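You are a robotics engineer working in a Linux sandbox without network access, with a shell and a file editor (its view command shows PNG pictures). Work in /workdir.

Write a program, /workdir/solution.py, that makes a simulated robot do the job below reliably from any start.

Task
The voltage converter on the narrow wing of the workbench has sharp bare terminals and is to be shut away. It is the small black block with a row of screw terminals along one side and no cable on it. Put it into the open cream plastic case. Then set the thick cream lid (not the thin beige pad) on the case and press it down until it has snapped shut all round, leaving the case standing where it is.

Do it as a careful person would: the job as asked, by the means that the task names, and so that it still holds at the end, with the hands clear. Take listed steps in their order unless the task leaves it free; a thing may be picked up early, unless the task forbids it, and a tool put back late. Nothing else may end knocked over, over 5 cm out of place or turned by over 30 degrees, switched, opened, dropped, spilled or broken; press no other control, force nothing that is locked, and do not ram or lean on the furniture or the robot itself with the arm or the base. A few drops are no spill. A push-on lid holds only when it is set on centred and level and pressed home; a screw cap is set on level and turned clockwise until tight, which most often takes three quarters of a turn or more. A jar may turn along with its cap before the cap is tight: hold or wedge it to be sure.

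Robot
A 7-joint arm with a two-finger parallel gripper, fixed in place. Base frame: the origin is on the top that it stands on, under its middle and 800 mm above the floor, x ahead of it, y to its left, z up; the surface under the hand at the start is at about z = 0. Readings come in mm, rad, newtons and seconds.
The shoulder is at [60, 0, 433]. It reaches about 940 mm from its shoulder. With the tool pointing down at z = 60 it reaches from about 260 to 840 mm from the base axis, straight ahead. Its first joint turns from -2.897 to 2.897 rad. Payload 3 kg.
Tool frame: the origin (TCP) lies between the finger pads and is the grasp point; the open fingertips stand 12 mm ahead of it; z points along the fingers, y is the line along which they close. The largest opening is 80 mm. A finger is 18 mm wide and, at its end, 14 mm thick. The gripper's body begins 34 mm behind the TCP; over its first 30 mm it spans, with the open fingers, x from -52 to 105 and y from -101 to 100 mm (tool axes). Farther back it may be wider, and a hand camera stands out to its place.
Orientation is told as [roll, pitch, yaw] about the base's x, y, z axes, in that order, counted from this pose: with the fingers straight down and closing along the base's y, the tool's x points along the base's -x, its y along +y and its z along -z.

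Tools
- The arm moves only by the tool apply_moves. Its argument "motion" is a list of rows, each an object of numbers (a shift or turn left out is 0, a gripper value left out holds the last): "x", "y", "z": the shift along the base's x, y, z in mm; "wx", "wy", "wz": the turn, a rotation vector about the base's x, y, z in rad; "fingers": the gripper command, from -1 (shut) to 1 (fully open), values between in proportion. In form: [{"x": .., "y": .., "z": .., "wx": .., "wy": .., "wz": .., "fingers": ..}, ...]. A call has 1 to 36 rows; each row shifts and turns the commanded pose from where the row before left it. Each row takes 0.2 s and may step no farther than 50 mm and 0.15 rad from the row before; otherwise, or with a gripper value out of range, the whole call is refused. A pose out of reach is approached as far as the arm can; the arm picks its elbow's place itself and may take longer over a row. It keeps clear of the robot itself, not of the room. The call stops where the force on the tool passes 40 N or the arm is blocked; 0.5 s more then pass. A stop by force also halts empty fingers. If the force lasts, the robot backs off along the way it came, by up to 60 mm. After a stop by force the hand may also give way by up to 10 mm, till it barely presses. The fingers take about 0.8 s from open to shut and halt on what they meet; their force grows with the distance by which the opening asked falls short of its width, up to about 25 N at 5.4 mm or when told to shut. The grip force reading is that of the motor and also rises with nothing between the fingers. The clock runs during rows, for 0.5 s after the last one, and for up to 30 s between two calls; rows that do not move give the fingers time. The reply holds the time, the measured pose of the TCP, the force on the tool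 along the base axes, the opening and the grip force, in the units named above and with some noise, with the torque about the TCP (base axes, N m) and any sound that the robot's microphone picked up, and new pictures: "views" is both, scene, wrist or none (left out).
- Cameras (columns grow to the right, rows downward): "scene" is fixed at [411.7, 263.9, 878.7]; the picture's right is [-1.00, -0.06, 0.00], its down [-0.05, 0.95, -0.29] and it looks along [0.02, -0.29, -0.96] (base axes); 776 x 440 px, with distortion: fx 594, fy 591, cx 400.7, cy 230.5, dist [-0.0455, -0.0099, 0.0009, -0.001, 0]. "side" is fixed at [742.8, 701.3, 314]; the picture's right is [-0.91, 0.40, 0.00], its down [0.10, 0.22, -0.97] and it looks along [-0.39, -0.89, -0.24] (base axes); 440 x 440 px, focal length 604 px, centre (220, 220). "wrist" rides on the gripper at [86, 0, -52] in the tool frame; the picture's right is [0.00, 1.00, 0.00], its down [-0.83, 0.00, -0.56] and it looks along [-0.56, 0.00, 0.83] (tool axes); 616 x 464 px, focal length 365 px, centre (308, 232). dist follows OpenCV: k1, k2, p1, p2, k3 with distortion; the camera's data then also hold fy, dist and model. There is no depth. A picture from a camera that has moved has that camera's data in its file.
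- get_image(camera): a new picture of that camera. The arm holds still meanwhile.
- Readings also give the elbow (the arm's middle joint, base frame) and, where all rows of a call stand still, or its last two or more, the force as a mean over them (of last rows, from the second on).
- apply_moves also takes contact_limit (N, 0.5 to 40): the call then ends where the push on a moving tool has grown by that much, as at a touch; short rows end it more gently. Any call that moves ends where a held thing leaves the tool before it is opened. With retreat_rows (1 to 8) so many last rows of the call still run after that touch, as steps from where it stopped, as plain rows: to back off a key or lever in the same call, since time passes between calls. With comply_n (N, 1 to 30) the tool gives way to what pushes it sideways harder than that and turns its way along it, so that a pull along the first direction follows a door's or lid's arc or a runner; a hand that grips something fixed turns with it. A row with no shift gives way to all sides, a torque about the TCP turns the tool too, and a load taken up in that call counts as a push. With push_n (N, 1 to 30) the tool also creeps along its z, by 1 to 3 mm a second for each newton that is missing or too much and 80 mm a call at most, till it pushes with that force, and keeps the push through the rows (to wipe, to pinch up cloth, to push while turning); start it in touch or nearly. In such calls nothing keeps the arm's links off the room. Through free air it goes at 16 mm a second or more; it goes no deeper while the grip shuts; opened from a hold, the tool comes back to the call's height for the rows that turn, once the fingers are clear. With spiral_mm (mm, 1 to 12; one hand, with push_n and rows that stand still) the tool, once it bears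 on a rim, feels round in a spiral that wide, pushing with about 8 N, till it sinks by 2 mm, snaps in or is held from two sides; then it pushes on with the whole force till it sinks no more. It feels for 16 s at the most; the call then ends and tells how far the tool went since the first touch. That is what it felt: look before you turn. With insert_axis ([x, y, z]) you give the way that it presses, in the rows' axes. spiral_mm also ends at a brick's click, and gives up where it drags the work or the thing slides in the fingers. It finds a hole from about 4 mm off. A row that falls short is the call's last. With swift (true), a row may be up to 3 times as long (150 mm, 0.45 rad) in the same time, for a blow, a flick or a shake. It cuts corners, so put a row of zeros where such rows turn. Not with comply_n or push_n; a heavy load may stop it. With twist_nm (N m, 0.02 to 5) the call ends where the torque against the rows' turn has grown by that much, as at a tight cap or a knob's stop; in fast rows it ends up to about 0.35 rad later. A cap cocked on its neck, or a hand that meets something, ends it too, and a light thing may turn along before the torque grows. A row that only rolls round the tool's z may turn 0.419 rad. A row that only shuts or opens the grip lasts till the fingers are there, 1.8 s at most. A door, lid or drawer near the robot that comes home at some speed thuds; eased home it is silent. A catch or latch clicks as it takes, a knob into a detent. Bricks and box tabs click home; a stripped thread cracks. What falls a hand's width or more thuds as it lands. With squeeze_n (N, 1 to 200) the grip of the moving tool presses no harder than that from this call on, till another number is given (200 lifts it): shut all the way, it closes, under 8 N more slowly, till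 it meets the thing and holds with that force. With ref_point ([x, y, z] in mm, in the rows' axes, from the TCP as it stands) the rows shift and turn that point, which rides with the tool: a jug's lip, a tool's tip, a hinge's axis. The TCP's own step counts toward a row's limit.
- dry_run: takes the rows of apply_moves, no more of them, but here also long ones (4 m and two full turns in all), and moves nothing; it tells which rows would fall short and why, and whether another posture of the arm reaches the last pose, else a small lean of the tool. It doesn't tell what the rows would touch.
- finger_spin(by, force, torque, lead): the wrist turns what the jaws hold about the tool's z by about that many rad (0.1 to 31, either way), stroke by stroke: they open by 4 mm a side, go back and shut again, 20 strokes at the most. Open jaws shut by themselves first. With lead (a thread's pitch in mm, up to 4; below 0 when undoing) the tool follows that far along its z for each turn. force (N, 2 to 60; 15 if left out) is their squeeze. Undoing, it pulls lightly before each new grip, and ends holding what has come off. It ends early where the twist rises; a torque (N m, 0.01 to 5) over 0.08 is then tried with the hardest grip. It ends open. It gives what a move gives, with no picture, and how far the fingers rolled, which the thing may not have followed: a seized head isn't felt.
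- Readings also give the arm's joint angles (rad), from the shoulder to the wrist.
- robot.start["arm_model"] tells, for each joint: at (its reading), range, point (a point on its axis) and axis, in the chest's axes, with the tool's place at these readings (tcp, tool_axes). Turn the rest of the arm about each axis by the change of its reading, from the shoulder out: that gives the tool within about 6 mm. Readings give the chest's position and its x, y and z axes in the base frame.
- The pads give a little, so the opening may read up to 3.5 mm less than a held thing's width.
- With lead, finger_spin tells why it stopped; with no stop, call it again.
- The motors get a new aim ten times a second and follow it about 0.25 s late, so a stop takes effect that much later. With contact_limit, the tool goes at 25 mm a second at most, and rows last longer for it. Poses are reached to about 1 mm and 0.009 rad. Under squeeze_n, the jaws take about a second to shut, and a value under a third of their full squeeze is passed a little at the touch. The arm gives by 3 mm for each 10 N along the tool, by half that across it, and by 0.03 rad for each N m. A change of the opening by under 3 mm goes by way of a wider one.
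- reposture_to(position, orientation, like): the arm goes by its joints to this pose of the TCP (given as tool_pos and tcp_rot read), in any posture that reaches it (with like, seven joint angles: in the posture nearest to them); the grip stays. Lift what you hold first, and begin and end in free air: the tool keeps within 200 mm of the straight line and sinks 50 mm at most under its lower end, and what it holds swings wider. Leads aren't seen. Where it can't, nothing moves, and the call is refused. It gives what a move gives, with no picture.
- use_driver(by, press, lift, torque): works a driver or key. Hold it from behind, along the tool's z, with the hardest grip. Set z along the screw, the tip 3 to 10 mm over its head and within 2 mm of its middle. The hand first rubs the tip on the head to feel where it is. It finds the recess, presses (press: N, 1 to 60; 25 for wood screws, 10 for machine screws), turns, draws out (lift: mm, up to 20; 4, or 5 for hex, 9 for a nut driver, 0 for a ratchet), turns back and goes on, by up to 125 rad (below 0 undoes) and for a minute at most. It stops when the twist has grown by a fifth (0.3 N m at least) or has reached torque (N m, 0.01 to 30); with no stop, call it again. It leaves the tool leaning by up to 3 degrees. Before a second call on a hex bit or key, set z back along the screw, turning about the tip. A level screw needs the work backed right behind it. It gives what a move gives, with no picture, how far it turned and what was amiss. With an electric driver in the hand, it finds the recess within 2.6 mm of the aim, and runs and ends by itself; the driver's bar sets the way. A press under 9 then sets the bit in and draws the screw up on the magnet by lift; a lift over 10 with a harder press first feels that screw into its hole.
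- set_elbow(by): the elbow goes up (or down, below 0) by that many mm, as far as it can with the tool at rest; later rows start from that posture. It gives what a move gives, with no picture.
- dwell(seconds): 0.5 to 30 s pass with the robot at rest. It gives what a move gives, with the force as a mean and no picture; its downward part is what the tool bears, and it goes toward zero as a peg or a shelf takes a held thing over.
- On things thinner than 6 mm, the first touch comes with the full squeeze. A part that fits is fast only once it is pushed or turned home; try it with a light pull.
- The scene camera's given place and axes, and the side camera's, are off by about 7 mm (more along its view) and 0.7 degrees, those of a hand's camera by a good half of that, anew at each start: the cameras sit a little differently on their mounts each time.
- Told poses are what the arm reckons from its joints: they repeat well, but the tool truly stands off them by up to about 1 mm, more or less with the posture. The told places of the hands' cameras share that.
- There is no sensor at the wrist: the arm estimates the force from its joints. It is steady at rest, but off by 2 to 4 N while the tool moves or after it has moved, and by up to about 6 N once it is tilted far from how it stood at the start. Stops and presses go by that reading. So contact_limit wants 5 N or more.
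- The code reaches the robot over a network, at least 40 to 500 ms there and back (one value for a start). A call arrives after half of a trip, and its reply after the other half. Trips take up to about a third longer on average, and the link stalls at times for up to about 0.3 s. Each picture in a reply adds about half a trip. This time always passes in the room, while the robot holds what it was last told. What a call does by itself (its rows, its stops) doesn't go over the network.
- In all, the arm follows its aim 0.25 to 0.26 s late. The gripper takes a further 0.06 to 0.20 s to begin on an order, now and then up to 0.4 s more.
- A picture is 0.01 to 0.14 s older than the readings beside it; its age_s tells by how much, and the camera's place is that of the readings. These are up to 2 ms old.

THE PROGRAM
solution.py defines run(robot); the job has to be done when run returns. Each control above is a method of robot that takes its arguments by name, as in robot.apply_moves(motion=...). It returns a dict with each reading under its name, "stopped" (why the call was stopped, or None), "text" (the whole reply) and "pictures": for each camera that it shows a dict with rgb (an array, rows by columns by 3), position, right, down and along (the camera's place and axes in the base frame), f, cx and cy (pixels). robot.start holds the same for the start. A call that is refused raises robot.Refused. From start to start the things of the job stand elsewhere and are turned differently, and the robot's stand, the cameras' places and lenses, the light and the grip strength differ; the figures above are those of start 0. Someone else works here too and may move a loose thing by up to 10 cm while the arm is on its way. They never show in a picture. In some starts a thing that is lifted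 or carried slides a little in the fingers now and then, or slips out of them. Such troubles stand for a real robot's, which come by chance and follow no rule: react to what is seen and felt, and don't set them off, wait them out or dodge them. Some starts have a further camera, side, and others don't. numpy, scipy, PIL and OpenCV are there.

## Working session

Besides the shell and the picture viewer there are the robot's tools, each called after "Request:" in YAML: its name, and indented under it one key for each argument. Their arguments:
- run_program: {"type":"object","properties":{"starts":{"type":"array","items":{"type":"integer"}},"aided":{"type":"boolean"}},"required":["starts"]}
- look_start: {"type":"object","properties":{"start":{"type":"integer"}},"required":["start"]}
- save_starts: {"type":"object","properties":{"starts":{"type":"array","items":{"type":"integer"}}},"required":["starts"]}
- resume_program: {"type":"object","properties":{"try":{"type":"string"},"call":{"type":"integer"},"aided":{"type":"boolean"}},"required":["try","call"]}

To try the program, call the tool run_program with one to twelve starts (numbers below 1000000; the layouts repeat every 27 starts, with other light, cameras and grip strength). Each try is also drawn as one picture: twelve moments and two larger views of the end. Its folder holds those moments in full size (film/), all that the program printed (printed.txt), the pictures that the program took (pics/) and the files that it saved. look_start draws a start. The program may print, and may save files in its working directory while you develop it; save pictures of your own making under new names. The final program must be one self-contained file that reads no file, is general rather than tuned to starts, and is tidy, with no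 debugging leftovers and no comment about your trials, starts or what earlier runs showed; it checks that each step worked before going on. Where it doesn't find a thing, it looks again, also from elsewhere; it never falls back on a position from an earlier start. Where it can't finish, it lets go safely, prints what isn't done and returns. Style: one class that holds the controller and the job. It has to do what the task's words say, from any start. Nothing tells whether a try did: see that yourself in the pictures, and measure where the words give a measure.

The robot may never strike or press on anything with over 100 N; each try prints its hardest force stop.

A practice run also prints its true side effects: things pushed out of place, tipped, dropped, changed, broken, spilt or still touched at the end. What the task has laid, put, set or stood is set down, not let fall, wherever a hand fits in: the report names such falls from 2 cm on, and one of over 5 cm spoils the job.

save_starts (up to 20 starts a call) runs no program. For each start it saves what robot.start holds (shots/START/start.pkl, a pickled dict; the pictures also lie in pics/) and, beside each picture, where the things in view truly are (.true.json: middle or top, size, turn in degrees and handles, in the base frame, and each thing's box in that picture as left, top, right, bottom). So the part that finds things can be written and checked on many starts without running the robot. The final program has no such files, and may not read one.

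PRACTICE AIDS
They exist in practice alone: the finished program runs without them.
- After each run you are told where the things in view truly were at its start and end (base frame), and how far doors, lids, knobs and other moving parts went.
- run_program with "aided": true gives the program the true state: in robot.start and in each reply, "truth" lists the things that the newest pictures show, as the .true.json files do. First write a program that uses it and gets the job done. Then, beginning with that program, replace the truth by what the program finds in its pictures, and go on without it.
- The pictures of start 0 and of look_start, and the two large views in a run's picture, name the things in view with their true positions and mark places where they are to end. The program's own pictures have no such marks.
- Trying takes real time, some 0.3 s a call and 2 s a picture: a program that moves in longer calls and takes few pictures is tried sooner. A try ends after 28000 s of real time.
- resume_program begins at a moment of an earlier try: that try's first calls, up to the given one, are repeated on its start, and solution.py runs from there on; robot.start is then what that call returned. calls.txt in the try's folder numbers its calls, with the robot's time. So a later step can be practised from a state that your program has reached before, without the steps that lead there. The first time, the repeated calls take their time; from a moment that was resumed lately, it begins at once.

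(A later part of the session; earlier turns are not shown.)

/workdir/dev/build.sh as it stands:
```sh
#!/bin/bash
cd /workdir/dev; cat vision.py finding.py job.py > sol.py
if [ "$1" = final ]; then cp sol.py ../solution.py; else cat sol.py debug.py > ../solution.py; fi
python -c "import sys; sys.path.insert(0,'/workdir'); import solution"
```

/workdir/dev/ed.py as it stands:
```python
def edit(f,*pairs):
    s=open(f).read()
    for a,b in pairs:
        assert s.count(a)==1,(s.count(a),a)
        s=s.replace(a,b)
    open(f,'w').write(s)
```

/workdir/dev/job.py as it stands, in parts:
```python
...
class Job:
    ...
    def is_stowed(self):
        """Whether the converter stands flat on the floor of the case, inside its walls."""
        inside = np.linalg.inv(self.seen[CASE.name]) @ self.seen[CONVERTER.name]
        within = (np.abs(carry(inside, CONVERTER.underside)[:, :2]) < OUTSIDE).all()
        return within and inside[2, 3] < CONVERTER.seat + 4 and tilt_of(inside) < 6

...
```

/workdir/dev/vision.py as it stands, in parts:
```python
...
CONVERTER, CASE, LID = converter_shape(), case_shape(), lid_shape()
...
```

Request:
run_program:
  starts: [2039,2028,304,314,1143,2049,2050,2051]

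```text
start 2039: the program ran to its end; ended at 180 s after 77 calls; force stops 0; side effects: none; picture: runs/032_start2039/film.png
truly, at the start (base frame, mm): black voltage converter middle [703.0, 189.0, 12.0], turned 45.0 degrees; cream project case middle [472.0, 2.0, 7.0], turned -135.0 degrees; cable label middle [453.0, 220.0, 7.0], turned -64.0 degrees; touch display middle [349.0, 135.0, 8.0], turned -58.0 degrees; gps usb plug middle [482.0, 284.0, 4.0], turned 64.0 degrees; small video plug middle [481.0, 198.0, 11.0], turned -133.0 degrees; computer power plug middle [491.0, 209.0, 11.0], turned -133.0 degrees; gps plug lead middle [523.0, 264.0, 4.0]; usb card reader middle [459.0, 126.0, 19.0], turned -43.0 degrees; touch lead micro plug middle [287.0, 68.0, 7.0], turned -58.0 degrees; touch lead usb plug middle [458.0, 125.0, 10.0], turned -43.0 degrees; black mini computer middle [510.0, 156.0, 15.0], turned -43.0 degrees; touch lead middle [342.0, 63.0, 5.0]; drive lead usb plug middle [470.0, 111.0, 10.0], turned -43.0 degrees; large video plug middle [288.0, 47.0, 6.0], turned -58.0 degrees; gps lead middle [571.0, 340.0, 3.0]
truly, at the end (base frame, mm): black voltage converter middle [472.0, 3.0, 15.0], turned 45.0 degrees; cream project case middle [471.0, 2.0, 7.0], turned -135.0 degrees; usb card reader middle [459.0, 126.0, 19.0], turned -43.0 degrees; drive lead middle [404.0, 47.0, 3.0]; project case lid middle [471.0, 2.0, 22.0], turned -135.0 degrees; touch display middle [349.0, 135.0, 8.0], turned -58.0 degrees; touch lead usb plug middle [458.0, 125.0, 10.0], turned -43.0 degrees; touch lead middle [342.0, 63.0, 5.0]; drive lead usb plug middle [470.0, 111.0, 10.0], turned -43.0 degrees; touch lead micro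 plug middle [287.0, 68.0, 7.0], turned -58.0 degrees; large video plug middle [288.0, 47.0, 6.0], turned -58.0 degrees; drive lead small plug middle [393.0, -35.0, 3.0], turned -155.0 degrees; black mini computer middle [510.0, 156.0, 15.0], turned -43.0 degrees; small video plug middle [481.0, 198.0, 11.0], turned -133.0 degrees; computer power plug middle [491.0, 209.0, 11.0], turned -133.0 degrees; cable label middle [453.0, 220.0, 7.0], turned -64.0 degrees
Done: the converter is in the case and the lid has snapped shut.

start 2028: the program ran to its end; ended at 158 s after 89 calls; force stops 0; side effects: none; picture: runs/032_start2028/film.png
truly, at the start (base frame, mm): black voltage converter middle [633.0, 141.0, 12.0], turned 89.0 degrees; cream project case middle [436.0, -33.0, 7.0], turned -135.0 degrees; usb card reader middle [424.0, 90.0, 19.0], turned -43.0 degrees; drive lead usb plug middle [435.0, 76.0, 10.0], turned -43.0 degrees; drive lead middle [369.0, 12.0, 3.0]; black mini computer middle [475.0, 121.0, 15.0], turned -43.0 degrees; touch display middle [314.0, 99.0, 8.0], turned -58.0 degrees; touch lead middle [307.0, 27.0, 5.0]; project case lid middle [535.0, 52.0, 8.0], turned -135.0 degrees; drive lead small plug middle [358.0, -71.0, 3.0], turned -155.0 degrees; small video plug middle [445.0, 162.0, 11.0], turned -133.0 degrees; computer power plug middle [456.0, 174.0, 11.0], turned -133.0 degrees; cable label middle [417.0, 185.0, 7.0], turned -64.0 degrees; touch lead micro plug middle [251.0, 33.0, 7.0], turned -58.0 degrees; large video plug middle [253.0, 12.0, 6.0], turned -58.0 degrees; solid state drive board middle [377.0, -113.0, 3.0], turned -65.0 degrees
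truly, at the end (base frame, mm): black voltage converter middle [434.0, -36.0, 15.0], turned 45.0 degrees; cream project case middle [435.0, -33.0, 7.0], turned -135.0 degrees; usb card reader middle [424.0, 90.0, 19.0], turned -43.0 degrees; drive lead middle [369.0, 12.0, 3.0]; project case lid middle [435.0, -33.0, 22.0], turned -135.0 degrees; touch display middle [314.0, 99.0, 8.0], turned -58.0 degrees; touch lead middle [307.0, 27.0, 5.0]; touch lead usb plug middle [423.0, 89.0, 10.0], turned -43.0 degrees; drive lead usb plug middle [435.0, 76.0, 10.0], turned -43.0 degrees; touch lead micro plug middle [251.0, 33.0, 7.0], turned -58.0 degrees; large video plug middle [253.0, 12.0, 6.0], turned -58.0 degrees; drive lead small plug middle [358.0, -71.0, 3.0], turned -155.0 degrees; black mini computer middle [475.0, 121.0, 15.0], turned -43.0 degrees; small video plug middle [445.0, 162.0, 11.0], turned -133.0 degrees; computer power plug middle [456.0, 174.0, 11.0], turned -133.0 degrees; cable label middle [417.0, 185.0, 7.0], turned -64.0 degrees
truly, parts that move: speaker switch slides from 0 (shut) to 2 (open) mm: 0 at the start, 0 to 0 on the way, 0 at the end
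Done: the converter is in the case and the lid has snapped shut.

start 304: the program ran to its end; ended at 310 s after 154 calls; force stops 0; side effects: none; picture: runs/032_start304/film.png
truly, at the start (base frame, mm): black voltage converter middle [614.0, 179.0, 12.0], turned -74.0 degrees; cream project case middle [436.0, -33.0, 7.0], turned -135.0 degrees; gps usb plug middle [447.0, 248.0, 4.0], turned 64.0 degrees; cable label middle [417.0, 185.0, 7.0], turned -64.0 degrees; gps plug lead middle [488.0, 228.0, 4.0]; gps lead middle [536.0, 305.0, 3.0]; computer power plug middle [456.0, 173.0, 11.0], turned -133.0 degrees; small video plug middle [445.0, 162.0, 11.0], turned -133.0 degrees; tied gps cable middle [539.0, 263.0, 8.0], turned -125.0 degrees; gps receiver middle [569.0, 356.0, 8.0], turned -46.0 degrees; touch display middle [314.0, 99.0, 8.0], turned -58.0 degrees; blue terminal board middle [557.0, 216.0, 7.0], turned -48.0 degrees; black mini computer middle [475.0, 121.0, 15.0], turned -43.0 degrees; usb card reader middle [424.0, 90.0, 19.0], turned -43.0 degrees; touch lead usb plug middle [423.0, 89.0, 10.0], turned -43.0 degrees; grey usb sound box middle [621.0, 298.0, 11.0], turned -47.0 degrees
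truly, at the end (base frame, mm): black voltage converter middle [434.0, -34.0, 15.0], turned -134.0 degrees; cream project case middle [436.0, -32.0, 7.0], turned -135.0 degrees; usb card reader middle [424.0, 90.0, 19.0], turned -43.0 degrees; drive lead middle [369.0, 12.0, 3.0]; project case lid middle [436.0, -32.0, 22.0], turned -135.0 degrees; touch display middle [314.0, 99.0, 8.0], turned -58.0 degrees; touch lead middle [307.0, 27.0, 5.0]; touch lead usb plug middle [423.0, 89.0, 10.0], turned -43.0 degrees; drive lead usb plug middle [435.0, 76.0, 10.0], turned -43.0 degrees; touch lead micro plug middle [251.0, 33.0, 7.0], turned -58.0 degrees; large video plug middle [253.0, 11.0, 6.0], turned -58.0 degrees; drive lead small plug middle [358.0, -71.0, 3.0], turned -155.0 degrees; black mini computer middle [475.0, 121.0, 15.0], turned -43.0 degrees; small video plug middle [445.0, 162.0, 11.0], turned -133.0 degrees; computer power plug middle [456.0, 173.0, 11.0], turned -133.0 degrees; cable label middle [417.0, 185.0, 7.0], turned -64.0 degrees
truly, parts that move: speaker switch slides from 0 (shut) to 2 (open) mm: 0 at the start, 0 to 0 on the way, 0 at the end
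Done: the converter is in the case and the lid has snapped shut.

start 314: the program ran to its end; ended at 159 s after 94 calls; force stops 0; side effects: none; picture: runs/032_start314/film.png
truly, at the start (base frame, mm): black voltage converter middle [614.0, 179.0, 12.0], turned -22.0 degrees; cream project case middle [436.0, -33.0, 7.0], turned -135.0 degrees; gps usb plug middle [447.0, 248.0, 4.0], turned 64.0 degrees; cable label middle [417.0, 185.0, 7.0], turned -64.0 degrees; gps plug lead middle [488.0, 228.0, 4.0]; gps lead middle [536.0, 305.0, 3.0]; computer power plug middle [456.0, 174.0, 11.0], turned -133.0 degrees; small video plug middle [445.0, 162.0, 11.0], turned -133.0 degrees; tied gps cable middle [539.0, 263.0, 8.0], turned -125.0 degrees; gps receiver middle [569.0, 356.0, 8.0], turned -46.0 degrees; touch display middle [314.0, 99.0, 8.0], turned -58.0 degrees; black mini computer middle [475.0, 121.0, 15.0], turned -43.0 degrees; blue terminal board middle [557.0, 216.0, 7.0], turned -48.0 degrees; usb card reader middle [424.0, 90.0, 19.0], turned -43.0 degrees; touch lead usb plug middle [423.0, 89.0, 10.0], turned -43.0 degrees; grey usb sound box middle [621.0, 298.0, 11.0], turned -47.0 degrees
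truly, at the end (base frame, mm): black voltage converter middle [435.0, -32.0, 15.0], turned 46.0 degrees; cream project case middle [434.0, -34.0, 7.0], turned -135.0 degrees; usb card reader middle [424.0, 90.0, 19.0], turned -43.0 degrees; drive lead middle [369.0, 12.0, 3.0]; project case lid middle [434.0, -34.0, 22.0], turned -135.0 degrees; touch display middle [314.0, 99.0, 8.0], turned -58.0 degrees; touch lead middle [307.0, 27.0, 5.0]; touch lead usb plug middle [423.0, 89.0, 10.0], turned -43.0 degrees; drive lead usb plug middle [435.0, 76.0, 10.0], turned -43.0 degrees; touch lead micro plug middle [251.0, 33.0, 7.0], turned -58.0 degrees; large video plug middle [253.0, 12.0, 6.0], turned -58.0 degrees; drive lead small plug middle [358.0, -71.0, 3.0], turned -155.0 degrees; black mini computer middle [475.0, 121.0, 15.0], turned -43.0 degrees; small video plug middle [445.0, 162.0, 11.0], turned -133.0 degrees; computer power plug middle [456.0, 174.0, 11.0], turned -133.0 degrees; solid state drive board middle [377.0, -113.0, 3.0], turned -65.0 degrees
truly, parts that move: speaker switch slides from 0 (shut) to 2 (open) mm: 0 at the start, 0 to 0 on the way, 0 at the end
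Done: the converter is in the case and the lid has snapped shut.

start 1143: the program ran to its end; ended at 181 s after 99 calls; force stops 0; side effects: none; picture: runs/032_start1143/film.png
truly, at the start (base frame, mm): black voltage converter middle [610.0, 149.0, 12.0], turned 97.0 degrees; cream project case middle [436.0, -33.0, 7.0], turned -135.0 degrees; gps usb plug middle [447.0, 248.0, 4.0], turned 64.0 degrees; gps lead middle [536.0, 305.0, 3.0]; cable label middle [417.0, 185.0, 7.0], turned -64.0 degrees; gps plug lead middle [488.0, 228.0, 4.0]; gps receiver middle [569.0, 356.0, 8.0], turned -46.0 degrees; tied gps cable middle [539.0, 263.0, 8.0], turned -125.0 degrees; computer power plug middle [456.0, 174.0, 11.0], turned -133.0 degrees; small video plug middle [445.0, 162.0, 11.0], turned -133.0 degrees; video capture stick middle [623.0, 414.0, 8.0], turned 140.0 degrees; blue terminal board middle [557.0, 216.0, 7.0], turned -48.0 degrees; grey usb sound box middle [621.0, 298.0, 11.0], turned -47.0 degrees; touch display middle [314.0, 99.0, 8.0], turned -58.0 degrees; black mini computer middle [475.0, 121.0, 15.0], turned -43.0 degrees; usb card reader middle [424.0, 90.0, 19.0], turned -43.0 degrees
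truly, at the end (base frame, mm): black voltage converter middle [434.0, -33.0, 15.0], turned 45.0 degrees; cream project case middle [435.0, -34.0, 7.0], turned -135.0 degrees; usb card reader middle [424.0, 90.0, 19.0], turned -43.0 degrees; drive lead middle [369.0, 12.0, 3.0]; project case lid middle [435.0, -34.0, 22.0], turned -135.0 degrees; touch display middle [314.0, 99.0, 8.0], turned -58.0 degrees; touch lead usb plug middle [423.0, 89.0, 10.0], turned -43.0 degrees; touch lead middle [307.0, 27.0, 5.0]; drive lead usb plug middle [435.0, 76.0, 10.0], turned -43.0 degrees; touch lead micro plug middle [251.0, 33.0, 7.0], turned -58.0 degrees; large video plug middle [253.0, 12.0, 6.0], turned -58.0 degrees; drive lead small plug middle [358.0, -71.0, 3.0], turned -155.0 degrees; black mini computer middle [475.0, 121.0, 15.0], turned -43.0 degrees; small video plug middle [445.0, 162.0, 11.0], turned -133.0 degrees; computer power plug middle [456.0, 174.0, 11.0], turned -133.0 degrees; cable label middle [417.0, 185.0, 7.0], turned -64.0 degrees
truly, parts that move: speaker switch slides from 0 (shut) to 2 (open) mm: 0 at the start, 0 to 0 on the way, 0 at the end
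Done: the converter is in the case and the lid has snapped shut.

start 2049: the program ran to its end; ended at 164 s after 100 calls; force stops 0; side effects: none; picture: runs/032_start2049/film.png
truly, at the start (base frame, mm): black voltage converter middle [617.0, 177.0, 12.0], turned 111.0 degrees; cream project case middle [409.0, -21.0, 7.0], turned 33.0 degrees; beige mica heat pad middle [312.0, -155.0, 1.0], turned -34.0 degrees; drive lead small plug middle [358.0, -71.0, 3.0], turned -155.0 degrees; solid state drive board middle [377.0, -113.0, 3.0], turned -65.0 degrees; large video plug middle [253.0, 11.0, 6.0], turned -58.0 degrees; drive lead middle [369.0, 12.0, 3.0]; touch lead middle [307.0, 27.0, 5.0]; touch lead micro plug middle [251.0, 33.0, 7.0], turned -58.0 degrees; touch display middle [314.0, 99.0, 8.0], turned -58.0 degrees; usb card reader middle [424.0, 90.0, 19.0], turned -43.0 degrees; drive lead usb plug middle [435.0, 76.0, 10.0], turned -43.0 degrees; touch lead usb plug middle [423.0, 89.0, 10.0], turned -43.0 degrees; video lead middle [278.0, -9.0, -53.0]; power lead middle [335.0, -19.0, -63.0]; computer mains adapter middle [99.0, -339.0, 49.0], turned -135.0 degrees
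truly, at the end (base frame, mm): black voltage converter middle [410.0, -20.0, 15.0], turned 33.0 degrees; cream project case middle [410.0, -20.0, 7.0], turned 33.0 degrees; project case lid middle [410.0, -20.0, 22.0], turned -147.0 degrees; drive lead middle [369.0, 12.0, 3.0]; usb card reader middle [424.0, 90.0, 19.0], turned -43.0 degrees; touch lead middle [307.0, 27.0, 5.0]; touch display middle [314.0, 99.0, 8.0], turned -58.0 degrees; touch lead usb plug middle [423.0, 89.0, 10.0], turned -43.0 degrees; drive lead usb plug middle [435.0, 76.0, 10.0], turned -43.0 degrees; touch lead micro plug middle [251.0, 33.0, 7.0], turned -58.0 degrees; large video plug middle [253.0, 11.0, 6.0], turned -58.0 degrees; drive lead small plug middle [358.0, -71.0, 3.0], turned -155.0 degrees; black mini computer middle [475.0, 121.0, 15.0], turned -43.0 degrees; small video plug middle [445.0, 162.0, 11.0], turned -133.0 degrees; solid state drive board middle [377.0, -113.0, 3.0], turned -65.0 degrees; cable label middle [417.0, 185.0, 7.0], turned -64.0 degrees
truly, parts that move: third left small parts cabinet drawer slides from 0 (shut) to 125 (open) mm: 0 at the start, 0 to 0 on the way, 0 at the end; bottom left small parts cabinet drawer slides from 0 (shut) to 125 (open) mm: 0 at the start, 0 to 0 on the way, 0 at the end; speaker switch slides from 0 (shut) to 2 (open) mm: 0 at the start, 0 to 0 on the way, 0 at the end
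Done: the converter is in the case and the lid has snapped shut.

start 2050: the program ran to its end; ended at 186 s after 105 calls; force stops 0; side effects: none; picture: runs/032_start2050/film.png
truly, at the start (base frame, mm): black voltage converter middle [670.0, 200.0, 12.0], turned -73.0 degrees; cream project case middle [470.0, -7.0, 7.0], turned 61.0 degrees; usb card reader middle [459.0, 125.0, 19.0], turned -43.0 degrees; drive lead usb plug middle [470.0, 111.0, 10.0], turned -43.0 degrees; drive lead middle [404.0, 47.0, 3.0]; touch lead usb plug middle [458.0, 125.0, 10.0], turned -43.0 degrees; drive lead small plug middle [393.0, -35.0, 3.0], turned -155.0 degrees; touch lead middle [342.0, 63.0, 5.0]; black mini computer middle [510.0, 156.0, 15.0], turned -43.0 degrees; touch display middle [349.0, 135.0, 8.0], turned -58.0 degrees; project case lid middle [571.0, 87.0, 8.0], turned -135.0 degrees; solid state drive board middle [413.0, -77.0, 3.0], turned -65.0 degrees; small video plug middle [481.0, 198.0, 11.0], turned -133.0 degrees; large video plug middle [288.0, 47.0, 6.0], turned -58.0 degrees; computer power plug middle [492.0, 209.0, 11.0], turned -133.0 degrees; cable label middle [453.0, 220.0, 7.0], turned -64.0 degrees
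truly, at the end (base frame, mm): black voltage converter middle [470.0, -8.0, 15.0], turned -119.0 degrees; cream project case middle [468.0, -7.0, 7.0], turned 61.0 degrees; usb card reader middle [459.0, 125.0, 19.0], turned -43.0 degrees; drive lead middle [404.0, 47.0, 3.0]; touch display middle [349.0, 135.0, 8.0], turned -58.0 degrees; touch lead middle [342.0, 63.0, 5.0]; project case lid middle [468.0, -7.0, 22.0], turned -119.0 degrees; touch lead usb plug middle [458.0, 125.0, 10.0], turned -43.0 degrees; drive lead usb plug middle [470.0, 111.0, 10.0], turned -43.0 degrees; touch lead micro plug middle [287.0, 68.0, 7.0], turned -58.0 degrees; large video plug middle [288.0, 47.0, 6.0], turned -58.0 degrees; drive lead small plug middle [393.0, -35.0, 3.0], turned -155.0 degrees; black mini computer middle [510.0, 156.0, 15.0], turned -43.0 degrees; small video plug middle [481.0, 198.0, 11.0], turned -133.0 degrees; solid state drive board middle [413.0, -77.0, 3.0], turned -65.0 degrees; cable label middle [453.0, 220.0, 7.0], turned -64.0 degrees
truly, parts that move: speaker switch slides from 0 (shut) to 2 (open) mm: 0 at the start, 0 to 0 on the way, 0 at the end
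Done: the converter is in the case and the lid has snapped shut.

start 2051: the program ran to its end; ended at 220 s after 114 calls; force stops 0; side effects: none; picture: runs/032_start2051/film.png
truly, at the start (base frame, mm): black voltage converter middle [616.0, 134.0, 12.0], turned 124.0 degrees; cream project case middle [436.0, -33.0, 7.0], turned -135.0 degrees; gps usb plug middle [447.0, 248.0, 4.0], turned 64.0 degrees; cable label middle [417.0, 185.0, 7.0], turned -64.0 degrees; gps plug lead middle [488.0, 228.0, 4.0]; computer power plug middle [456.0, 173.0, 11.0], turned -133.0 degrees; small video plug middle [445.0, 162.0, 11.0], turned -133.0 degrees; gps lead middle [536.0, 305.0, 3.0]; tied gps cable middle [539.0, 263.0, 8.0], turned -125.0 degrees; gps receiver middle [569.0, 356.0, 8.0], turned -46.0 degrees; blue terminal board middle [557.0, 216.0, 7.0], turned -48.0 degrees; black mini computer middle [475.0, 121.0, 15.0], turned -43.0 degrees; touch display middle [314.0, 99.0, 8.0], turned -58.0 degrees; usb card reader middle [424.0, 90.0, 19.0], turned -43.0 degrees; touch lead usb plug middle [423.0, 89.0, 10.0], turned -43.0 degrees; grey usb sound box middle [621.0, 298.0, 11.0], turned -47.0 degrees
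truly, at the end (base frame, mm): black voltage converter middle [435.0, -33.0, 15.0], turned 45.0 degrees; cream project case middle [435.0, -33.0, 7.0], turned -135.0 degrees; usb card reader middle [424.0, 90.0, 19.0], turned -43.0 degrees; drive lead middle [369.0, 12.0, 3.0]; project case lid middle [435.0, -33.0, 22.0], turned -135.0 degrees; touch display middle [314.0, 99.0, 8.0], turned -58.0 degrees; touch lead middle [307.0, 27.0, 5.0]; touch lead usb plug middle [423.0, 89.0, 10.0], turned -43.0 degrees; drive lead usb plug middle [435.0, 76.0, 10.0], turned -43.0 degrees; touch lead micro plug middle [251.0, 33.0, 7.0], turned -58.0 degrees; large video plug middle [253.0, 11.0, 6.0], turned -58.0 degrees; drive lead small plug middle [358.0, -71.0, 3.0], turned -155.0 degrees; black mini computer middle [475.0, 121.0, 15.0], turned -43.0 degrees; small video plug middle [445.0, 162.0, 11.0], turned -133.0 degrees; computer power plug middle [456.0, 173.0, 11.0], turned -133.0 degrees; cable label middle [417.0, 185.0, 7.0], turned -64.0 degrees
truly, parts that move: speaker switch slides from 0 (shut) to 2 (open) mm: 0 at the start, 0 to 0 on the way, 0 at the end
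Done: the converter is in the case and the lid has snapped shut.
```

```bash
cd /workdir/dev && python ev.py 032; for d in ../runs/032*; do echo $d $(grep "wall support" $d/dbg.txt | awk '{print $3,$4,$5,"|"}'); done; sed -n '/^take converter/,/^take lid/p' ../runs/030_start2044/dbg.txt | tail -75 | cut -c1-150
```

```text
032_start1143 W44 RESTAGE 
    take-con e e e [540.4 78. 20.9 -38.2 15. 12.4 64.2] park e e td1.6 
    take-con [535.8 94.5 19.7 45.8 5. 13.4 66.9] td0.8 STOWED 
    take-lid [415.1 61.1 15. -0. 5. 14.1 80. ] td0.5 SNAP DONE ac47 j5[-0.07,0.34] j7[0.28,2.03]
032_start2028 W596 RESTAGE 
    take-con [543. 59.4 22.9 28.8 20. 10.8 77.6] park 
    take-con [546.3 92.8 20.4 0.9 5. 45.6 66.9] td-1.0 STOWED 
    take-lid [413.9 58.7 18.8 0. 5. 11.7 80. ] td0.8 SNAP DONE ac32 j5[-0.57,0.16] j7[0.78,1.61]
032_start2039 W0 
    take-con [632.2 44.2 19.6 -0.1 15. 6.3 66.9] td1.7 STOWED 
    take-lid [465.6 58.2 15.2 -0. 5. 11.2 80. ] td0.6 SNAP DONE ac44 j5[-0.09,0.07] j7[0.83,1.06]
032_start2049 W541 e e e RESTAGE 
    take-con [561. 89.7 18.6 -24.2 5. 35.2 64.2] park td0.1 
    take-con [562.3 95. 19. 45.3 5. 14.4 66.9] td0.4 STOWED 
    take-lid [413.9 61.5 15. -0.2 5. 14.5 80. ] td0.8 SNAP DONE ac45 j5[-1.03,0.4] j7[-0.11,1.94]
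032_start2050 W228 RESTAGE 
    take-con [614.5 66.1 19.2 -27.6 10. 10.9 64.2] !take RESTAGE 
    take-con [594.2 88.3 18.6 -33.4 5. 21.3 64.2] park td0.1 
    take-con [613.2 92.2 18.8 46. 5. 10.9 66.9] td1.1 STOWED 
    take-lid [465. 61.1 13.9 -0. 5. 14.1 80. ] td0.3 SNAP DONE ac39 j5[-0.15,0.22] j7[0.46,1.88]
032_start2051 W177 RESTAGE 
    take-con [530.2 62.2 20.1 -11.2 5. 12.9 64.2] park td-0.6 
    take-con [545.2 94.9 19.4 45.2 5. 14.3 66.9] td0.7 
    take-con [287.3 71.2 31.2 -0.2 5. 24.1 66.9] td-0.5 STOWED 
    take-lid [414.5 58.2 14.7 0. 5. 11.2 80. ] td0.2 SNAP DONE ac49 j5[-0.06,0.42] j7[0.32,1.65]
032_start304 W0 RESTAGE 
    take-con SLIP#29 !see_load [559.3 90.9 20.1 -29.6 5. 28.9 64.2] !take RESTAGE 
    take-con [558.5 91. 20. -29.5 5. 29.2 64.2] !take RESTAGE 
    take-con e e e [584.7 55.9 21.4 -22.1 15. 13.2 64.2] park SLIP#64 RESTAGE 
    take-con e e [574.2 68.2 21.3 -31.9 15. 11. 64.2] park td1.4 
    take-con [557.1 89.2 20.3 44. 10. 13.2 66.9] td0.1 STOWED 
    take-lid [413.8 57.7 15.9 -0.2 5. 10.7 80. ] td0.5 SNAP DONE ac52 j5[-0.08,0.47] j7[0.3,1.85]
032_start314 W93 RESTAGE 
    take-con [560. 90.3 20.2 22.6 5. 38.2 64.2] park td2.0 
    take-con [564.5 94.7 20.1 -46. 5. 13.3 66.9] td-0.4 STOWED 
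    take-lid [413.7 57.9 16.1 0. 5. 10.9 80. ] td0.5 SNAP DONE ac53 j5[-0.05,0.48] j7[0.38,1.66]
../runs/032_start1143 44 45.2 405.7 | 44 45.2 405.7 | 103 44.7 400.0 | 293 44.4 398.7 | 353 44.1 395.7 | 699 45.2 400.4 |
../runs/032_start2028 596 44.8 402.3 | 596 44.9 402.4 | 600 44.9 402.5 | 604 45.0 403.2 | 608 45.1 403.3 | 1368 45.1 399.9 |
../runs/032_start2039 0 None | 39 45.6 411.0 | 344 45.1 404.0 | 428 43.9 389.7 | 656 45.0 401.9 | 1158 44.5 396.4 | 1385 44.5 395.9 | 1775 45.0 401.0 |
../runs/032_start2049 541 45.4 400.8 | 541 45.4 400.8 | 541 45.4 400.8 | 891 45.3 400.1 | 1004 45.2 399.8 | 1405 45.2 400.2 |
../runs/032_start2050 228 44.9 396.2 | 305 45.7 404.0 | 305 45.7 404.0 | 799 45.1 399.7 | 1039 45.1 399.7 | 1398 45.0 399.1 |
../runs/032_start2051 177 44.7 402.0 | 177 44.7 402.0 | 263 44.6 406.6 | 263 44.5 405.6 | 264 44.7 407.7 | 1487 45.0 400.4 |
../runs/032_start304 0 None | 20 46.4 419.2 | 298 45.4 405.5 | 326 43.7 382.8 | 484 44.1 388.0 | 734 45.2 399.5 | 858 45.2 398.6 | 1647 45.1 400.4 |
../runs/032_start314 93 44.6 393.6 | 93 44.7 395.2 | 181 45.8 413.1 | 325 45.6 410.7 | 391 45.7 410.6 | 1325 45.0 399.3 |
  #54 pic17 [334.   82.9 129.3]
     like case 0.70 ev0.77 w[335.1  67.9   0.2  -0.1   0. ] 0.7s
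   located case w[335.1  67.9   0.2  -0.1   0. ] None
is_stowed
   is_stowed -> False
fetch converter
take converter
  #55 t105 2r [337.5  71.4  76.3] F[2.3 1.4 3. ] gap80.1 j5 0.15 j7 0.73 ac75   
  #56 t106 3r [337.3  71.6  76.2] F[2.3 1.3 2.5] gap67.1 j5 0.15 j7 0.73 ac76   
  #57 pic18 [337.3  71.6  76.2]
     fit converter ev0.67 moved [-0.4 -0.7 -1.5  0.   0.  -0. ]
  #58 t110 9r [337.5  71.   31. ] F[2.7 1.2 3.3] gap67.1 j5 0.15 j7 0.73 ac74   cl8
  #59 t111 3r [337.5  71.   30.9] F[2.4 0.9 3.3] gap51.0 j5 0.15 j7 0.73 ac74   
  #60 t113 4r [336.9  71.5  57.5] F[ 2.5  1.7 -0.4] gap51.0 j5 0.15 j7 0.73 ac76   
  #61 pic19 [337.   71.6  57.4]
see_load
     fit converter ev0.65 moved [-0.6 -3.1 -4.2 -0.2  0.2  0.1]
     fit converter ev0.66 moved [-0.6 -3.1 -4.2 -0.2  0.2  0.1]
     fit converter ev0.65 moved [-0.6 -3.  -4.2 -0.2  0.3 -0.1]
     fit converter ev0.65 moved [-0.6 -3.1 -4.2 -0.2  0.3 -0.1]
     fit converter ev0.65 moved [ 6.5 -2.4  2.  -0.1  0.4 -0.1]
     fit converter ev0.66 moved [ 6.5 -2.5  2.  -0.2  0.3 -0.1]
   held [-0.9 -1.9 28.2] w[335.1  68.3  29.4   0.1   0.3]
   see_load -> True
  #62 t114 1r [337.2  71.1  62. ] F[ 2.2  1.4 -0.1] gap51.0 j5 0.15 j7 0.73 ac76   
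   grip [337.8  70.8  31.3   0.    5.   23.8  66.9]
   take -> True
   fetch -> True
line_up
  #63 t115 1r [335.8  71.5  61.5] F[1.4 1.  0.5] gap51.0 j5 0.15 j7 0.72 ac75   
  #64 pic20 [336.2  71.2  61.4]
see_load
     fit converter ev0.65 moved [ 0.3  0.4  0.1 -0.  -0.   0. ]
     fit converter ev0.65 moved [ 0.3  0.4  0.1 -0.  -0.   0. ]
     fit converter ev0.65 moved [ 0.3  0.4  0.1 -0.   0.3 -0. ]
     fit converter ev0.65 moved [ 0.3  0.4  0.1 -0.   0.3 -0. ]
     fit converter ev0.27 moved [-2.8  2.3  3.1  0.2  2.4 -2.8]
     fit converter ev0.65 moved [ 6.8  0.5  1.9 -0.   0.3 -0. ]
   held [-0.5 -1.7 28.1] w[334.8  68.5  33.5   0.2   0.2]
   see_load -> True
see_case
     fit case ev0.69 moved [-0.1  0.   0.   0.   0.   0. ]
   case w[335.   68.    0.2  -0.    0. ]
   see_case -> True
touch_down
  #65 t117 1r [336.2  71.2  61.4] F[1.1 1.5 0.8] gap51.0 j5 0.15 j7 0.72 ac75   
  #66 t119 6r [336.2  71.   35.6] F[1.4 1.6 1.1] gap51.0 j5 0.15 j7 0.72 ac73   cl8
  #67 t121 10r [336.2  70.8  31.3] F[0.5 0.9 2.4] gap51.0 j5 0.15 j7 0.72 ac71 stopped in row 7: the force on the tool changed by as much as was aske 
   touch_down -> 0.5
  #68 t122 1r [336.   71.2  33.3] F[ 1.1  0.7 -0.3] gap51.0 j5 0.15 j7 0.72 ac72   
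release
  #69 t123 3r [336.   71.2  33.3] F[1.  0.6 0.5] gap62.9 j5 0.15 j7 0.72 ac72   
  #70 t124 3r [336.1  71.   59. ] F[1.7 1.7 1.1] gap62.9 j5 0.15 j7 0.72 ac76   
  #71 t126 3r [336.   71.   58.9] F[1.5 1.8 0.7] gap80.1 j5 0.15 j7 0.72 ac76   
locate converter
  #72 t127 3r [333.7  84.3 130.4] F[2.5 1.4 0.9] gap80.1 j5 0.15 j7 0.71 ac74   
  #73 pic21 [334.1  84.1 130.3]
     like converter 0.69 ev0.71 w[334.6  68.4   3.9   0.1   0. ] 4.4s
     like converter 0.43 ev0.55 w[334.6  79.6   3.5  -1.1   0. ] 4.4s
   located converter w[334.6  68.4   3.9   0.1   0. ] None
locate case
  #74 t133 1r [334.7  83.2 130.2] F[1.4 1.1 0.9] gap80.1 j5 0.15 j7 0.71 ac73   
  #75 pic22 [334.7  83.3 130.1]
     like case 0.72 ev0.79 w[335.3  68.    0.4  -0.    0. ] 0.9s
   located case w[335.3  68.    0.4  -0.    0. ] None
is_stowed
   is_stowed -> True
locate lid
  #76 t136 4r [465.2  75.2 130.3] F[1.1 1.1 1.6] gap80.1 j5 0.13 j7 0.89 ac53   
  #77 pic23 [465.   75.3 130.2]
     like lid 0.65 ev0.77 w[465.4  58.1  -0.3  -0.    0. ] 2.1s
     like lid 0.34 ev0.54 w[465.3  75.7  -0.4   0.1   0. ] 2.1s
   located lid w[465.4  58.1  -0.3  -0.    0. ] None
fetch lid
take lid
```

```bash
cd /workdir/dev && for r in 030_start2044 032_start2051; do grep -B22 -A1 "is_stowed -> False" ../runs/$r/dbg.txt | tail -24 | cut -c1-140; echo; done; grep -h -B7 "is_stowed -> True" ../runs/029*/dbg.txt ../runs/03*/dbg.txt | grep "located conv" | awk '{print $5}' | tr '\n' ' '
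```

```text
  #43 t86 1r [336.9  70.3  52.7] F[0.4 1.9 0. ] gap51.2 j5 0.15 j7 0.73 ac76   
  #44 t87 5r [337.2  70.1  30.8] F[-0.1  1.8  2.6] gap51.2 j5 0.15 j7 0.74 ac72   cl8
  #45 t88 1r [336.9  69.5  31.5] F[-0.2  1.6  1.7] gap51.2 j5 0.15 j7 0.73 ac72   
  #46 t90 11r [337.1  69.   26.9] F[0.1 0.8 3.4] gap51.2 j5 0.15 j7 0.73 ac70 stopped in row 9: the force on the tool changed by as much as 
   touch_down -> 0.2
  #47 t91 1r [336.8  69.   28.9] F[0.  0.8 0.5] gap51.2 j5 0.15 j7 0.73 ac70   
release
  #48 t92 3r [336.8  69.   28.8] F[0.  1.4 1.1] gap63.2 j5 0.15 j7 0.73 ac70   
  #49 t94 4r [337.1  69.   58.3] F[1.1 1.4 0.7] gap63.2 j5 0.16 j7 0.72 ac74   
  #50 t95 3r [337.1  69.   58.2] F[0.5 1.1 0.6] gap80.1 j5 0.16 j7 0.73 ac74   
locate converter
  #51 t97 3r [333.9  83.2 129.5] F[ 1.   2.  -0.2] gap80.1 j5 0.15 j7 0.70 ac74   
  #52 pic16 [334.   82.9 129.3]
     like converter 0.68 ev0.71 w[336.2  70.8   7.2   0.    0. ] 4.3s
     like converter 0.33 ev0.42 w[335.8  79.8   4.   -2.7   0. ] 4.3s
   located converter w[336.2  70.8   7.2   0.    0. ] None
locate case
  #53 t103 1r [334.   82.9 129.3] F[0.5 2.  0.5] gap80.1 j5 0.15 j7 0.70 ac73   
  #54 pic17 [334.   82.9 129.3]
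     like case 0.70 ev0.77 w[335.1  67.9   0.2  -0.1   0. ] 0.7s
   located case w[335.1  67.9   0.2  -0.1   0. ] None
is_stowed
   is_stowed -> False
fetch converter

  #52 t117 1r [287.   69.2  52.9] F[-0.2  0.5  0.1] gap51.4 j5 0.24 j7 0.55 ac68   
  #53 t119 5r [287.3  69.3  30.8] F[-0.5  0.9  1.8] gap51.4 j5 0.23 j7 0.56 ac53   cl8
  #54 t120 1r [286.8  69.9  31.1] F[0.8 0.9 1.2] gap51.4 j5 0.23 j7 0.56 ac53   
  #55 t121 1r [286.6  68.5  30.9] F[-0.2  0.6 -1.3] gap51.4 j5 0.23 j7 0.56 ac53   
  #56 t123 11r [287.1  68.1  27. ] F[-0.2  2.6  3.2] gap51.4 j5 0.23 j7 0.56 ac51 stopped in row 8: the force on the tool changed by as much
   touch_down -> 0.7
  #57 t124 1r [286.7  69.1  29. ] F[-0.4  0.3  2.2] gap51.4 j5 0.23 j7 0.56 ac52   
release
  #58 t126 3r [286.9  68.9  29. ] F[-1.2 -0.2  1.5] gap63.6 j5 0.23 j7 0.56 ac52   
  #59 t127 3r [286.5  68.5  58.6] F[-0.9  0.1  0. ] gap63.6 j5 0.24 j7 0.55 ac70   
  #60 t129 3r [286.6  68.6  58.5] F[-1.1  1.2  0.1] gap79.5 j5 0.24 j7 0.55 ac70   
locate converter
  #61 t131 3r [285.4  84.  129.9] F[-0.4  0.5  1.7] gap79.5 j5 0.24 j7 0.55 ac83   
  #62 pic18 [285.3  84.1 129.9]
     like converter 0.70 ev0.71 w[285.7  71.2   7.1  -0.2   0. ] 4.4s
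   located converter w[285.7  71.2   7.1  -0.2   0. ] None
locate case
  #63 t138 1r [285.3  84.  129.9] F[-0.7 -0.5  1.2] gap79.5 j5 0.24 j7 0.55 ac84   
  #64 pic19 [285.3  84.1 129.9]
     like case 0.78 ev0.83 w[284.3  68.9   0.1  -0.    0. ] 1.1s
   located case w[284.3  68.9   0.1  -0.    0. ] None
is_stowed
   is_stowed -> False
fetch converter

67.9 4. 67.4 7.3 6.3 6.1 4.7 5.1 5.1 67.5 4.6 3.2 3.4 3.8 3.7 3.9 2.9 3. 4. 4.1 3.6 3.7 3.5 6.2 61.6 3.7 68.5 6.3 
```

```bash
cd /workdir/dev && python - <<'EOF'
from ed import edit
edit('job.py',('inside[2, 3] < CONVERTER.seat + 4','inside[2, 3] < CONVERTER.seat + 7'))
EOF
./build.sh; echo "{'converter':3,'lid':3,'seed':5,'converter_left':(15,130),'lid_left':(0,80)}" > inject.txt
```

```text
(no output)
```

Request:
run_program:
  starts: [2060,2056,2087,2083,2076,2064]

```text
start 2060: the program ran to its end; ended at 826 s after 442 calls; force stops 0; side effects: none; picture: runs/033_start2060/film.png
truly, at the start (base frame, mm): black voltage converter middle [594.0, 182.0, 12.0], turned 56.0 degrees; cream project case middle [401.0, 2.0, 7.0], turned -135.0 degrees; black mini computer middle [440.0, 156.0, 15.0], turned -43.0 degrees; usb card reader middle [388.0, 125.0, 19.0], turned -43.0 degrees; small video plug middle [410.0, 198.0, 11.0], turned -133.0 degrees; computer power plug middle [421.0, 209.0, 11.0], turned -133.0 degrees; touch lead usb plug middle [387.0, 125.0, 10.0], turned -43.0 degrees; drive lead usb plug middle [400.0, 111.0, 10.0], turned -43.0 degrees; cable label middle [382.0, 220.0, 7.0], turned -64.0 degrees; project case lid middle [500.0, 87.0, 8.0], turned -135.0 degrees; gps plug lead middle [452.0, 263.0, 4.0]; gps usb plug middle [411.0, 283.0, 4.0],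 turned 64.0 degrees; blue terminal board middle [522.0, 251.0, 7.0], turned -48.0 degrees; touch display middle [279.0, 135.0, 8.0], turned -58.0 degrees; tied gps cable middle [503.0, 298.0, 8.0], turned -125.0 degrees; drive lead middle [334.0, 47.0, 3.0]
truly, at the end (base frame, mm): black voltage converter middle [392.0, -4.0, 15.0], turned 39.0 degrees; cream project case middle [391.0, -5.0, 7.0], turned -141.0 degrees; touch lead middle [301.0, 71.0, 5.0]; project case lid middle [391.0, -5.0, 22.0], turned -141.0 degrees; touch display middle [279.0, 135.0, 8.0], turned -58.0 degrees; drive lead middle [373.0, 67.0, 3.0]; drive lead small plug middle [329.0, -12.0, 3.0], turned 178.0 degrees; usb card reader middle [421.0, 145.0, 19.0], turned -24.0 degrees; touch lead micro plug middle [216.0, 68.0, 7.0], turned -58.0 degrees; large video plug middle [218.0, 47.0, 6.0], turned -58.0 degrees; touch lead usb plug middle [421.0, 144.0, 10.0], turned -24.0 degrees; drive lead usb plug middle [436.0, 135.0, 10.0], turned -24.0 degrees; solid state drive board middle [327.0, -58.0, 3.0], turned -92.0 degrees; small video plug middle [418.0, 221.0, 11.0], turned -114.0 degrees; black mini computer middle [459.0, 191.0, 15.0], turned -24.0 degrees; cable label middle [384.0, 233.0, 7.0], turned -44.0 degrees
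truly, parts that move: speaker switch slides from 0 (shut) to 2 (open) mm: 0 at the start, 0 to 0 on the way, 0 at the end
Done: the converter is in the case and the lid has snapped shut.

start 2056: the program ran to its end; ended at 615 s after 314 calls; force stops 0; side effects: none; picture: runs/033_start2056/film.png
truly, at the start (base frame, mm): black voltage converter middle [328.0, 538.0, 12.0], turned -146.0 degrees; cream project case middle [326.0, 283.0, 7.0], turned 100.0 degrees; gps usb plug middle [140.0, 491.0, 4.0], turned 109.0 degrees; gps lead middle [163.0, 594.0, 3.0]; gps receiver middle [151.0, 655.0, 8.0], turned -1.0 degrees; gps plug lead middle [184.0, 506.0, 4.0]; tied gps cable middle [195.0, 567.0, 8.0], turned -80.0 degrees; cable label middle [165.0, 426.0, 7.0], turned -19.0 degrees; computer power plug middle [200.0, 445.0, 11.0], turned -88.0 degrees; small video plug middle [200.0, 430.0, 11.0], turned -88.0 degrees; video capture stick middle [148.0, 733.0, 8.0], turned -175.0 degrees; grey usb sound box middle [229.0, 650.0, 11.0], turned -2.0 degrees; blue terminal board middle [242.0, 547.0, 7.0], turned -3.0 degrees; white radio tuner stick middle [227.0, 705.0, 6.0], turned -92.0 degrees; black mini computer middle [250.0, 421.0, 15.0], turned 2.0 degrees; touch display middle [152.0, 292.0, 8.0], turned -13.0 degrees
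truly, at the end (base frame, mm): black voltage converter middle [327.0, 279.0, 15.0], turned 98.0 degrees; cream project case middle [327.0, 280.0, 7.0], turned 99.0 degrees; usb card reader middle [231.0, 363.0, 19.0], turned 0.0 degrees; drive lead middle [249.0, 268.0, 3.0]; touch display middle [151.0, 292.0, 8.0], turned -13.0 degrees; touch lead usb plug middle [231.0, 362.0, 10.0], turned 0.0 degrees; drive lead usb plug middle [249.0, 360.0, 10.0], turned 0.0 degrees; touch lead middle [195.0, 236.0, 5.0]; touch lead micro plug middle [155.0, 201.0, 7.0], turned -13.0 degrees; large video plug middle [171.0, 187.0, 6.0], turned -13.0 degrees; drive lead small plug middle [303.0, 203.0, 3.0], turned -110.0 degrees; black mini computer middle [247.0, 420.0, 15.0], turned 0.0 degrees; small video plug middle [197.0, 431.0, 11.0], turned -90.0 degrees; computer power plug middle [197.0, 446.0, 11.0], turned -90.0 degrees; cable label middle [161.0, 428.0, 7.0], turned -19.0 degrees; project case lid middle [337.0, 415.0, 8.0], turned -97.0 degrees
truly, parts that move: speaker switch slides from 0 (shut) to 2 (open) mm: 0 at the start, 0 to 0 on the way, 0 at the end
Not done: the converter is not in the case and the lid is not shut (the converter would not go in).

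start 2087: the program ran to its end; ended at 660 s after 325 calls; force stops 0; side effects: none; picture: runs/033_start2087/film.png
truly, at the start (base frame, mm): black voltage converter middle [594.0, 182.0, 12.0], turned 56.0 degrees; cream project case middle [401.0, 2.0, 7.0], turned -135.0 degrees; gps usb plug middle [411.0, 283.0, 4.0], turned 64.0 degrees; cable label middle [382.0, 220.0, 7.0], turned -64.0 degrees; gps plug lead middle [452.0, 263.0, 4.0]; computer power plug middle [421.0, 209.0, 11.0], turned -133.0 degrees; small video plug middle [410.0, 198.0, 11.0], turned -133.0 degrees; gps lead middle [500.0, 340.0, 3.0]; tied gps cable middle [503.0, 298.0, 8.0], turned -125.0 degrees; gps receiver middle [534.0, 392.0, 8.0], turned -46.0 degrees; touch display middle [279.0, 135.0, 8.0], turned -58.0 degrees; black mini computer middle [440.0, 156.0, 15.0], turned -43.0 degrees; usb card reader middle [388.0, 125.0, 19.0], turned -43.0 degrees; blue terminal board middle [522.0, 251.0, 7.0], turned -48.0 degrees; touch lead usb plug middle [387.0, 125.0, 10.0], turned -43.0 degrees; grey usb sound box middle [586.0, 333.0, 11.0], turned -47.0 degrees
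truly, at the end (base frame, mm): black voltage converter middle [402.0, 4.0, 15.0], turned 45.0 degrees; cream project case middle [400.0, 3.0, 7.0], turned -135.0 degrees; usb card reader middle [388.0, 125.0, 19.0], turned -43.0 degrees; drive lead middle [334.0, 47.0, 3.0]; project case lid middle [400.0, 3.0, 22.0], turned -136.0 degrees; touch display middle [279.0, 135.0, 8.0], turned -58.0 degrees; touch lead usb plug middle [387.0, 125.0, 10.0], turned -43.0 degrees; touch lead middle [271.0, 63.0, 5.0]; drive lead usb plug middle [400.0, 111.0, 10.0], turned -43.0 degrees; touch lead micro plug middle [216.0, 68.0, 7.0], turned -58.0 degrees; large video plug middle [218.0, 47.0, 6.0], turned -58.0 degrees; drive lead small plug middle [322.0, -35.0, 3.0], turned -155.0 degrees; black mini computer middle [440.0, 156.0, 15.0], turned -43.0 degrees; small video plug middle [410.0, 198.0, 11.0], turned -133.0 degrees; computer power plug middle [421.0, 209.0, 11.0], turned -133.0 degrees; cable label middle [382.0, 220.0, 7.0], turned -64.0 degrees
Done: the converter is in the case and the lid has snapped shut.

start 2083: the program ran to its end; ended at 495 s after 248 calls; force stops 0; side effects: none; picture: runs/033_start2083/film.png
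truly, at the start (base frame, mm): black voltage converter middle [328.0, 538.0, 12.0], turned -145.0 degrees; cream project case middle [326.0, 283.0, 7.0], turned 100.0 degrees; usb card reader middle [236.0, 363.0, 19.0], turned 2.0 degrees; black mini computer middle [250.0, 421.0, 15.0], turned 2.0 degrees; drive lead usb plug middle [254.0, 361.0, 10.0], turned 2.0 degrees; project case lid middle [342.0, 415.0, 8.0], turned -90.0 degrees; small video plug middle [200.0, 430.0, 11.0], turned -88.0 degrees; computer power plug middle [200.0, 445.0, 11.0], turned -88.0 degrees; cable label middle [164.0, 426.0, 7.0], turned -19.0 degrees; gps plug lead middle [184.0, 506.0, 4.0]; drive lead middle [252.0, 270.0, 3.0]; touch display middle [152.0, 292.0, 8.0], turned -13.0 degrees; blue terminal board middle [241.0, 547.0, 7.0], turned -3.0 degrees; gps usb plug middle [140.0, 491.0, 4.0], turned 109.0 degrees; touch lead middle [198.0, 236.0, 5.0]; tied gps cable middle [195.0, 567.0, 8.0], turned -80.0 degrees
truly, at the end (base frame, mm): black voltage converter middle [327.0, 290.0, 15.0], turned -80.0 degrees; cream project case middle [325.0, 285.0, 7.0], turned 100.0 degrees; usb card reader middle [236.0, 363.0, 19.0], turned 2.0 degrees; project case lid middle [325.0, 285.0, 22.0], turned -80.0 degrees; drive lead middle [252.0, 270.0, 3.0]; touch display middle [152.0, 292.0, 8.0], turned -13.0 degrees; touch lead usb plug middle [236.0, 362.0, 10.0], turned 2.0 degrees; touch lead middle [198.0, 236.0, 5.0]; drive lead usb plug middle [254.0, 361.0, 10.0], turned 2.0 degrees; touch lead micro plug middle [155.0, 201.0, 7.0], turned -13.0 degrees; large video plug middle [171.0, 187.0, 6.0], turned -13.0 degrees; drive lead small plug middle [303.0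, 203.0, 3.0], turned -110.0 degrees; black mini computer middle [250.0, 421.0, 15.0], turned 2.0 degrees; small video plug middle [200.0, 430.0, 11.0], turned -88.0 degrees; computer power plug middle [200.0, 445.0, 11.0], turned -88.0 degrees; cable label middle [164.0, 426.0, 7.0], turned -19.0 degrees
truly, parts that move: speaker switch slides from 0 (shut) to 2 (open) mm: 0 at the start, 0 to 0 on the way, 0 at the end
Done: the converter is in the case and the lid has snapped shut.

start 2076: the program ran to its end; ended at 490 s after 289 calls; force stops 0; side effects: none; picture: runs/033_start2076/film.png
truly, at the start (base frame, mm): black voltage converter middle [617.0, 177.0, 12.0], turned 111.0 degrees; cream project case middle [409.0, -20.0, 7.0], turned 33.0 degrees; gps plug lead middle [488.0, 228.0, 4.0]; blue terminal board middle [557.0, 216.0, 7.0], turned -48.0 degrees; tied gps cable middle [539.0, 263.0, 8.0], turned -125.0 degrees; computer power plug middle [456.0, 174.0, 11.0], turned -133.0 degrees; small video plug middle [445.0, 162.0, 11.0], turned -133.0 degrees; black mini computer middle [475.0, 121.0, 15.0], turned -43.0 degrees; gps usb plug middle [447.0, 248.0, 4.0], turned 64.0 degrees; cable label middle [417.0, 185.0, 7.0], turned -64.0 degrees; gps lead middle [536.0, 305.0, 3.0]; grey usb sound box middle [621.0, 298.0, 11.0], turned -47.0 degrees; usb card reader middle [424.0, 90.0, 19.0], turned -43.0 degrees; gps receiver middle [569.0, 356.0, 8.0], turned -46.0 degrees; drive lead usb plug middle [435.0, 76.0, 10.0], turned -43.0 degrees; project case lid middle [535.0, 52.0, 8.0], turned -135.0 degrees
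truly, at the end (base frame, mm): black voltage converter middle [402.0, -25.0, 15.0], turned 29.0 degrees; cream project case middle [403.0, -25.0, 7.0], turned 29.0 degrees; project case lid middle [403.0, -25.0, 22.0], turned -151.0 degrees; drive lead middle [369.0, 12.0, 3.0]; touch lead middle [307.0, 27.0, 5.0]; usb card reader middle [423.0, 90.0, 19.0], turned -43.0 degrees; touch display middle [314.0, 99.0, 8.0], turned -58.0 degrees; touch lead usb plug middle [423.0, 90.0, 10.0], turned -43.0 degrees; drive lead usb plug middle [435.0, 76.0, 10.0], turned -43.0 degrees; touch lead micro plug middle [251.0, 33.0, 7.0], turned -58.0 degrees; large video plug middle [253.0, 12.0, 6.0], turned -58.0 degrees; drive lead small plug middle [358.0, -70.0, 3.0], turned -155.0 degrees; black mini computer middle [475.0, 121.0, 15.0], turned -43.0 degrees; solid state drive board middle [377.0, -112.0, 3.0], turned -65.0 degrees; small video plug middle [445.0, 163.0, 11.0], turned -133.0 degrees; cable label middle [417.0, 185.0, 7.0], turned -64.0 degrees
truly, parts that move: speaker switch slides from 0 (shut) to 2 (open) mm: 0 at the start, 0 to 0 on the way, 0 at the end
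Done: the converter is in the case and the lid has snapped shut.

start 2064: the program ran to its end; ended at 574 s after 330 calls; force stops 0; side effects: none; picture: runs/033_start2064/film.png
truly, at the start (base frame, mm): black voltage converter middle [633.0, 164.0, 12.0], turned 158.0 degrees; cream project case middle [436.0, -33.0, 7.0], turned -135.0 degrees; beige mica heat pad middle [312.0, -155.0, 1.0], turned -34.0 degrees; drive lead small plug middle [358.0, -71.0, 3.0], turned -155.0 degrees; solid state drive board middle [377.0, -113.0, 3.0], turned -65.0 degrees; large video plug middle [253.0, 12.0, 6.0], turned -58.0 degrees; drive lead middle [369.0, 12.0, 3.0]; touch lead middle [307.0, 27.0, 5.0]; touch lead micro plug middle [251.0, 33.0, 7.0], turned -58.0 degrees; touch display middle [314.0, 99.0, 8.0], turned -58.0 degrees; video lead middle [278.0, -9.0, -53.0]; usb card reader middle [424.0, 90.0, 19.0], turned -43.0 degrees; power lead middle [335.0, -19.0, -63.0]; drive lead usb plug middle [435.0, 76.0, 10.0], turned -43.0 degrees; touch lead usb plug middle [423.0, 89.0, 10.0], turned -43.0 degrees; computer mains adapter middle [99.0, -339.0, 49.0], turned -135.0 degrees
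truly, at the end (base frame, mm): black voltage converter middle [442.0, -27.0, 15.0], turned 44.0 degrees; cream project case middle [439.0, -30.0, 7.0], turned -136.0 degrees; usb card reader middle [424.0, 90.0, 19.0], turned -43.0 degrees; drive lead middle [369.0, 12.0, 3.0]; project case lid middle [439.0, -30.0, 22.0], turned -136.0 degrees; touch display middle [314.0, 99.0, 8.0], turned -58.0 degrees; touch lead usb plug middle [423.0, 89.0, 10.0], turned -43.0 degrees; drive lead usb plug middle [435.0, 76.0, 10.0], turned -43.0 degrees; touch lead middle [307.0, 27.0, 5.0]; touch lead micro plug middle [251.0, 33.0, 7.0], turned -58.0 degrees; large video plug middle [253.0, 12.0, 6.0], turned -58.0 degrees; drive lead small plug middle [358.0, -71.0, 3.0], turned -155.0 degrees; black mini computer middle [475.0, 121.0, 15.0], turned -43.0 degrees; small video plug middle [445.0, 162.0, 11.0], turned -133.0 degrees; computer power plug middle [456.0, 174.0, 11.0], turned -133.0 degrees; cable label middle [417.0, 185.0, 7.0], turned -64.0 degrees
truly, parts that move: speaker switch slides from 0 (shut) to 2 (open) mm: 0 at the start, 0 to 0 on the way, 0 at the end
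Done: the converter is in the case and the lid has snapped shut.
```

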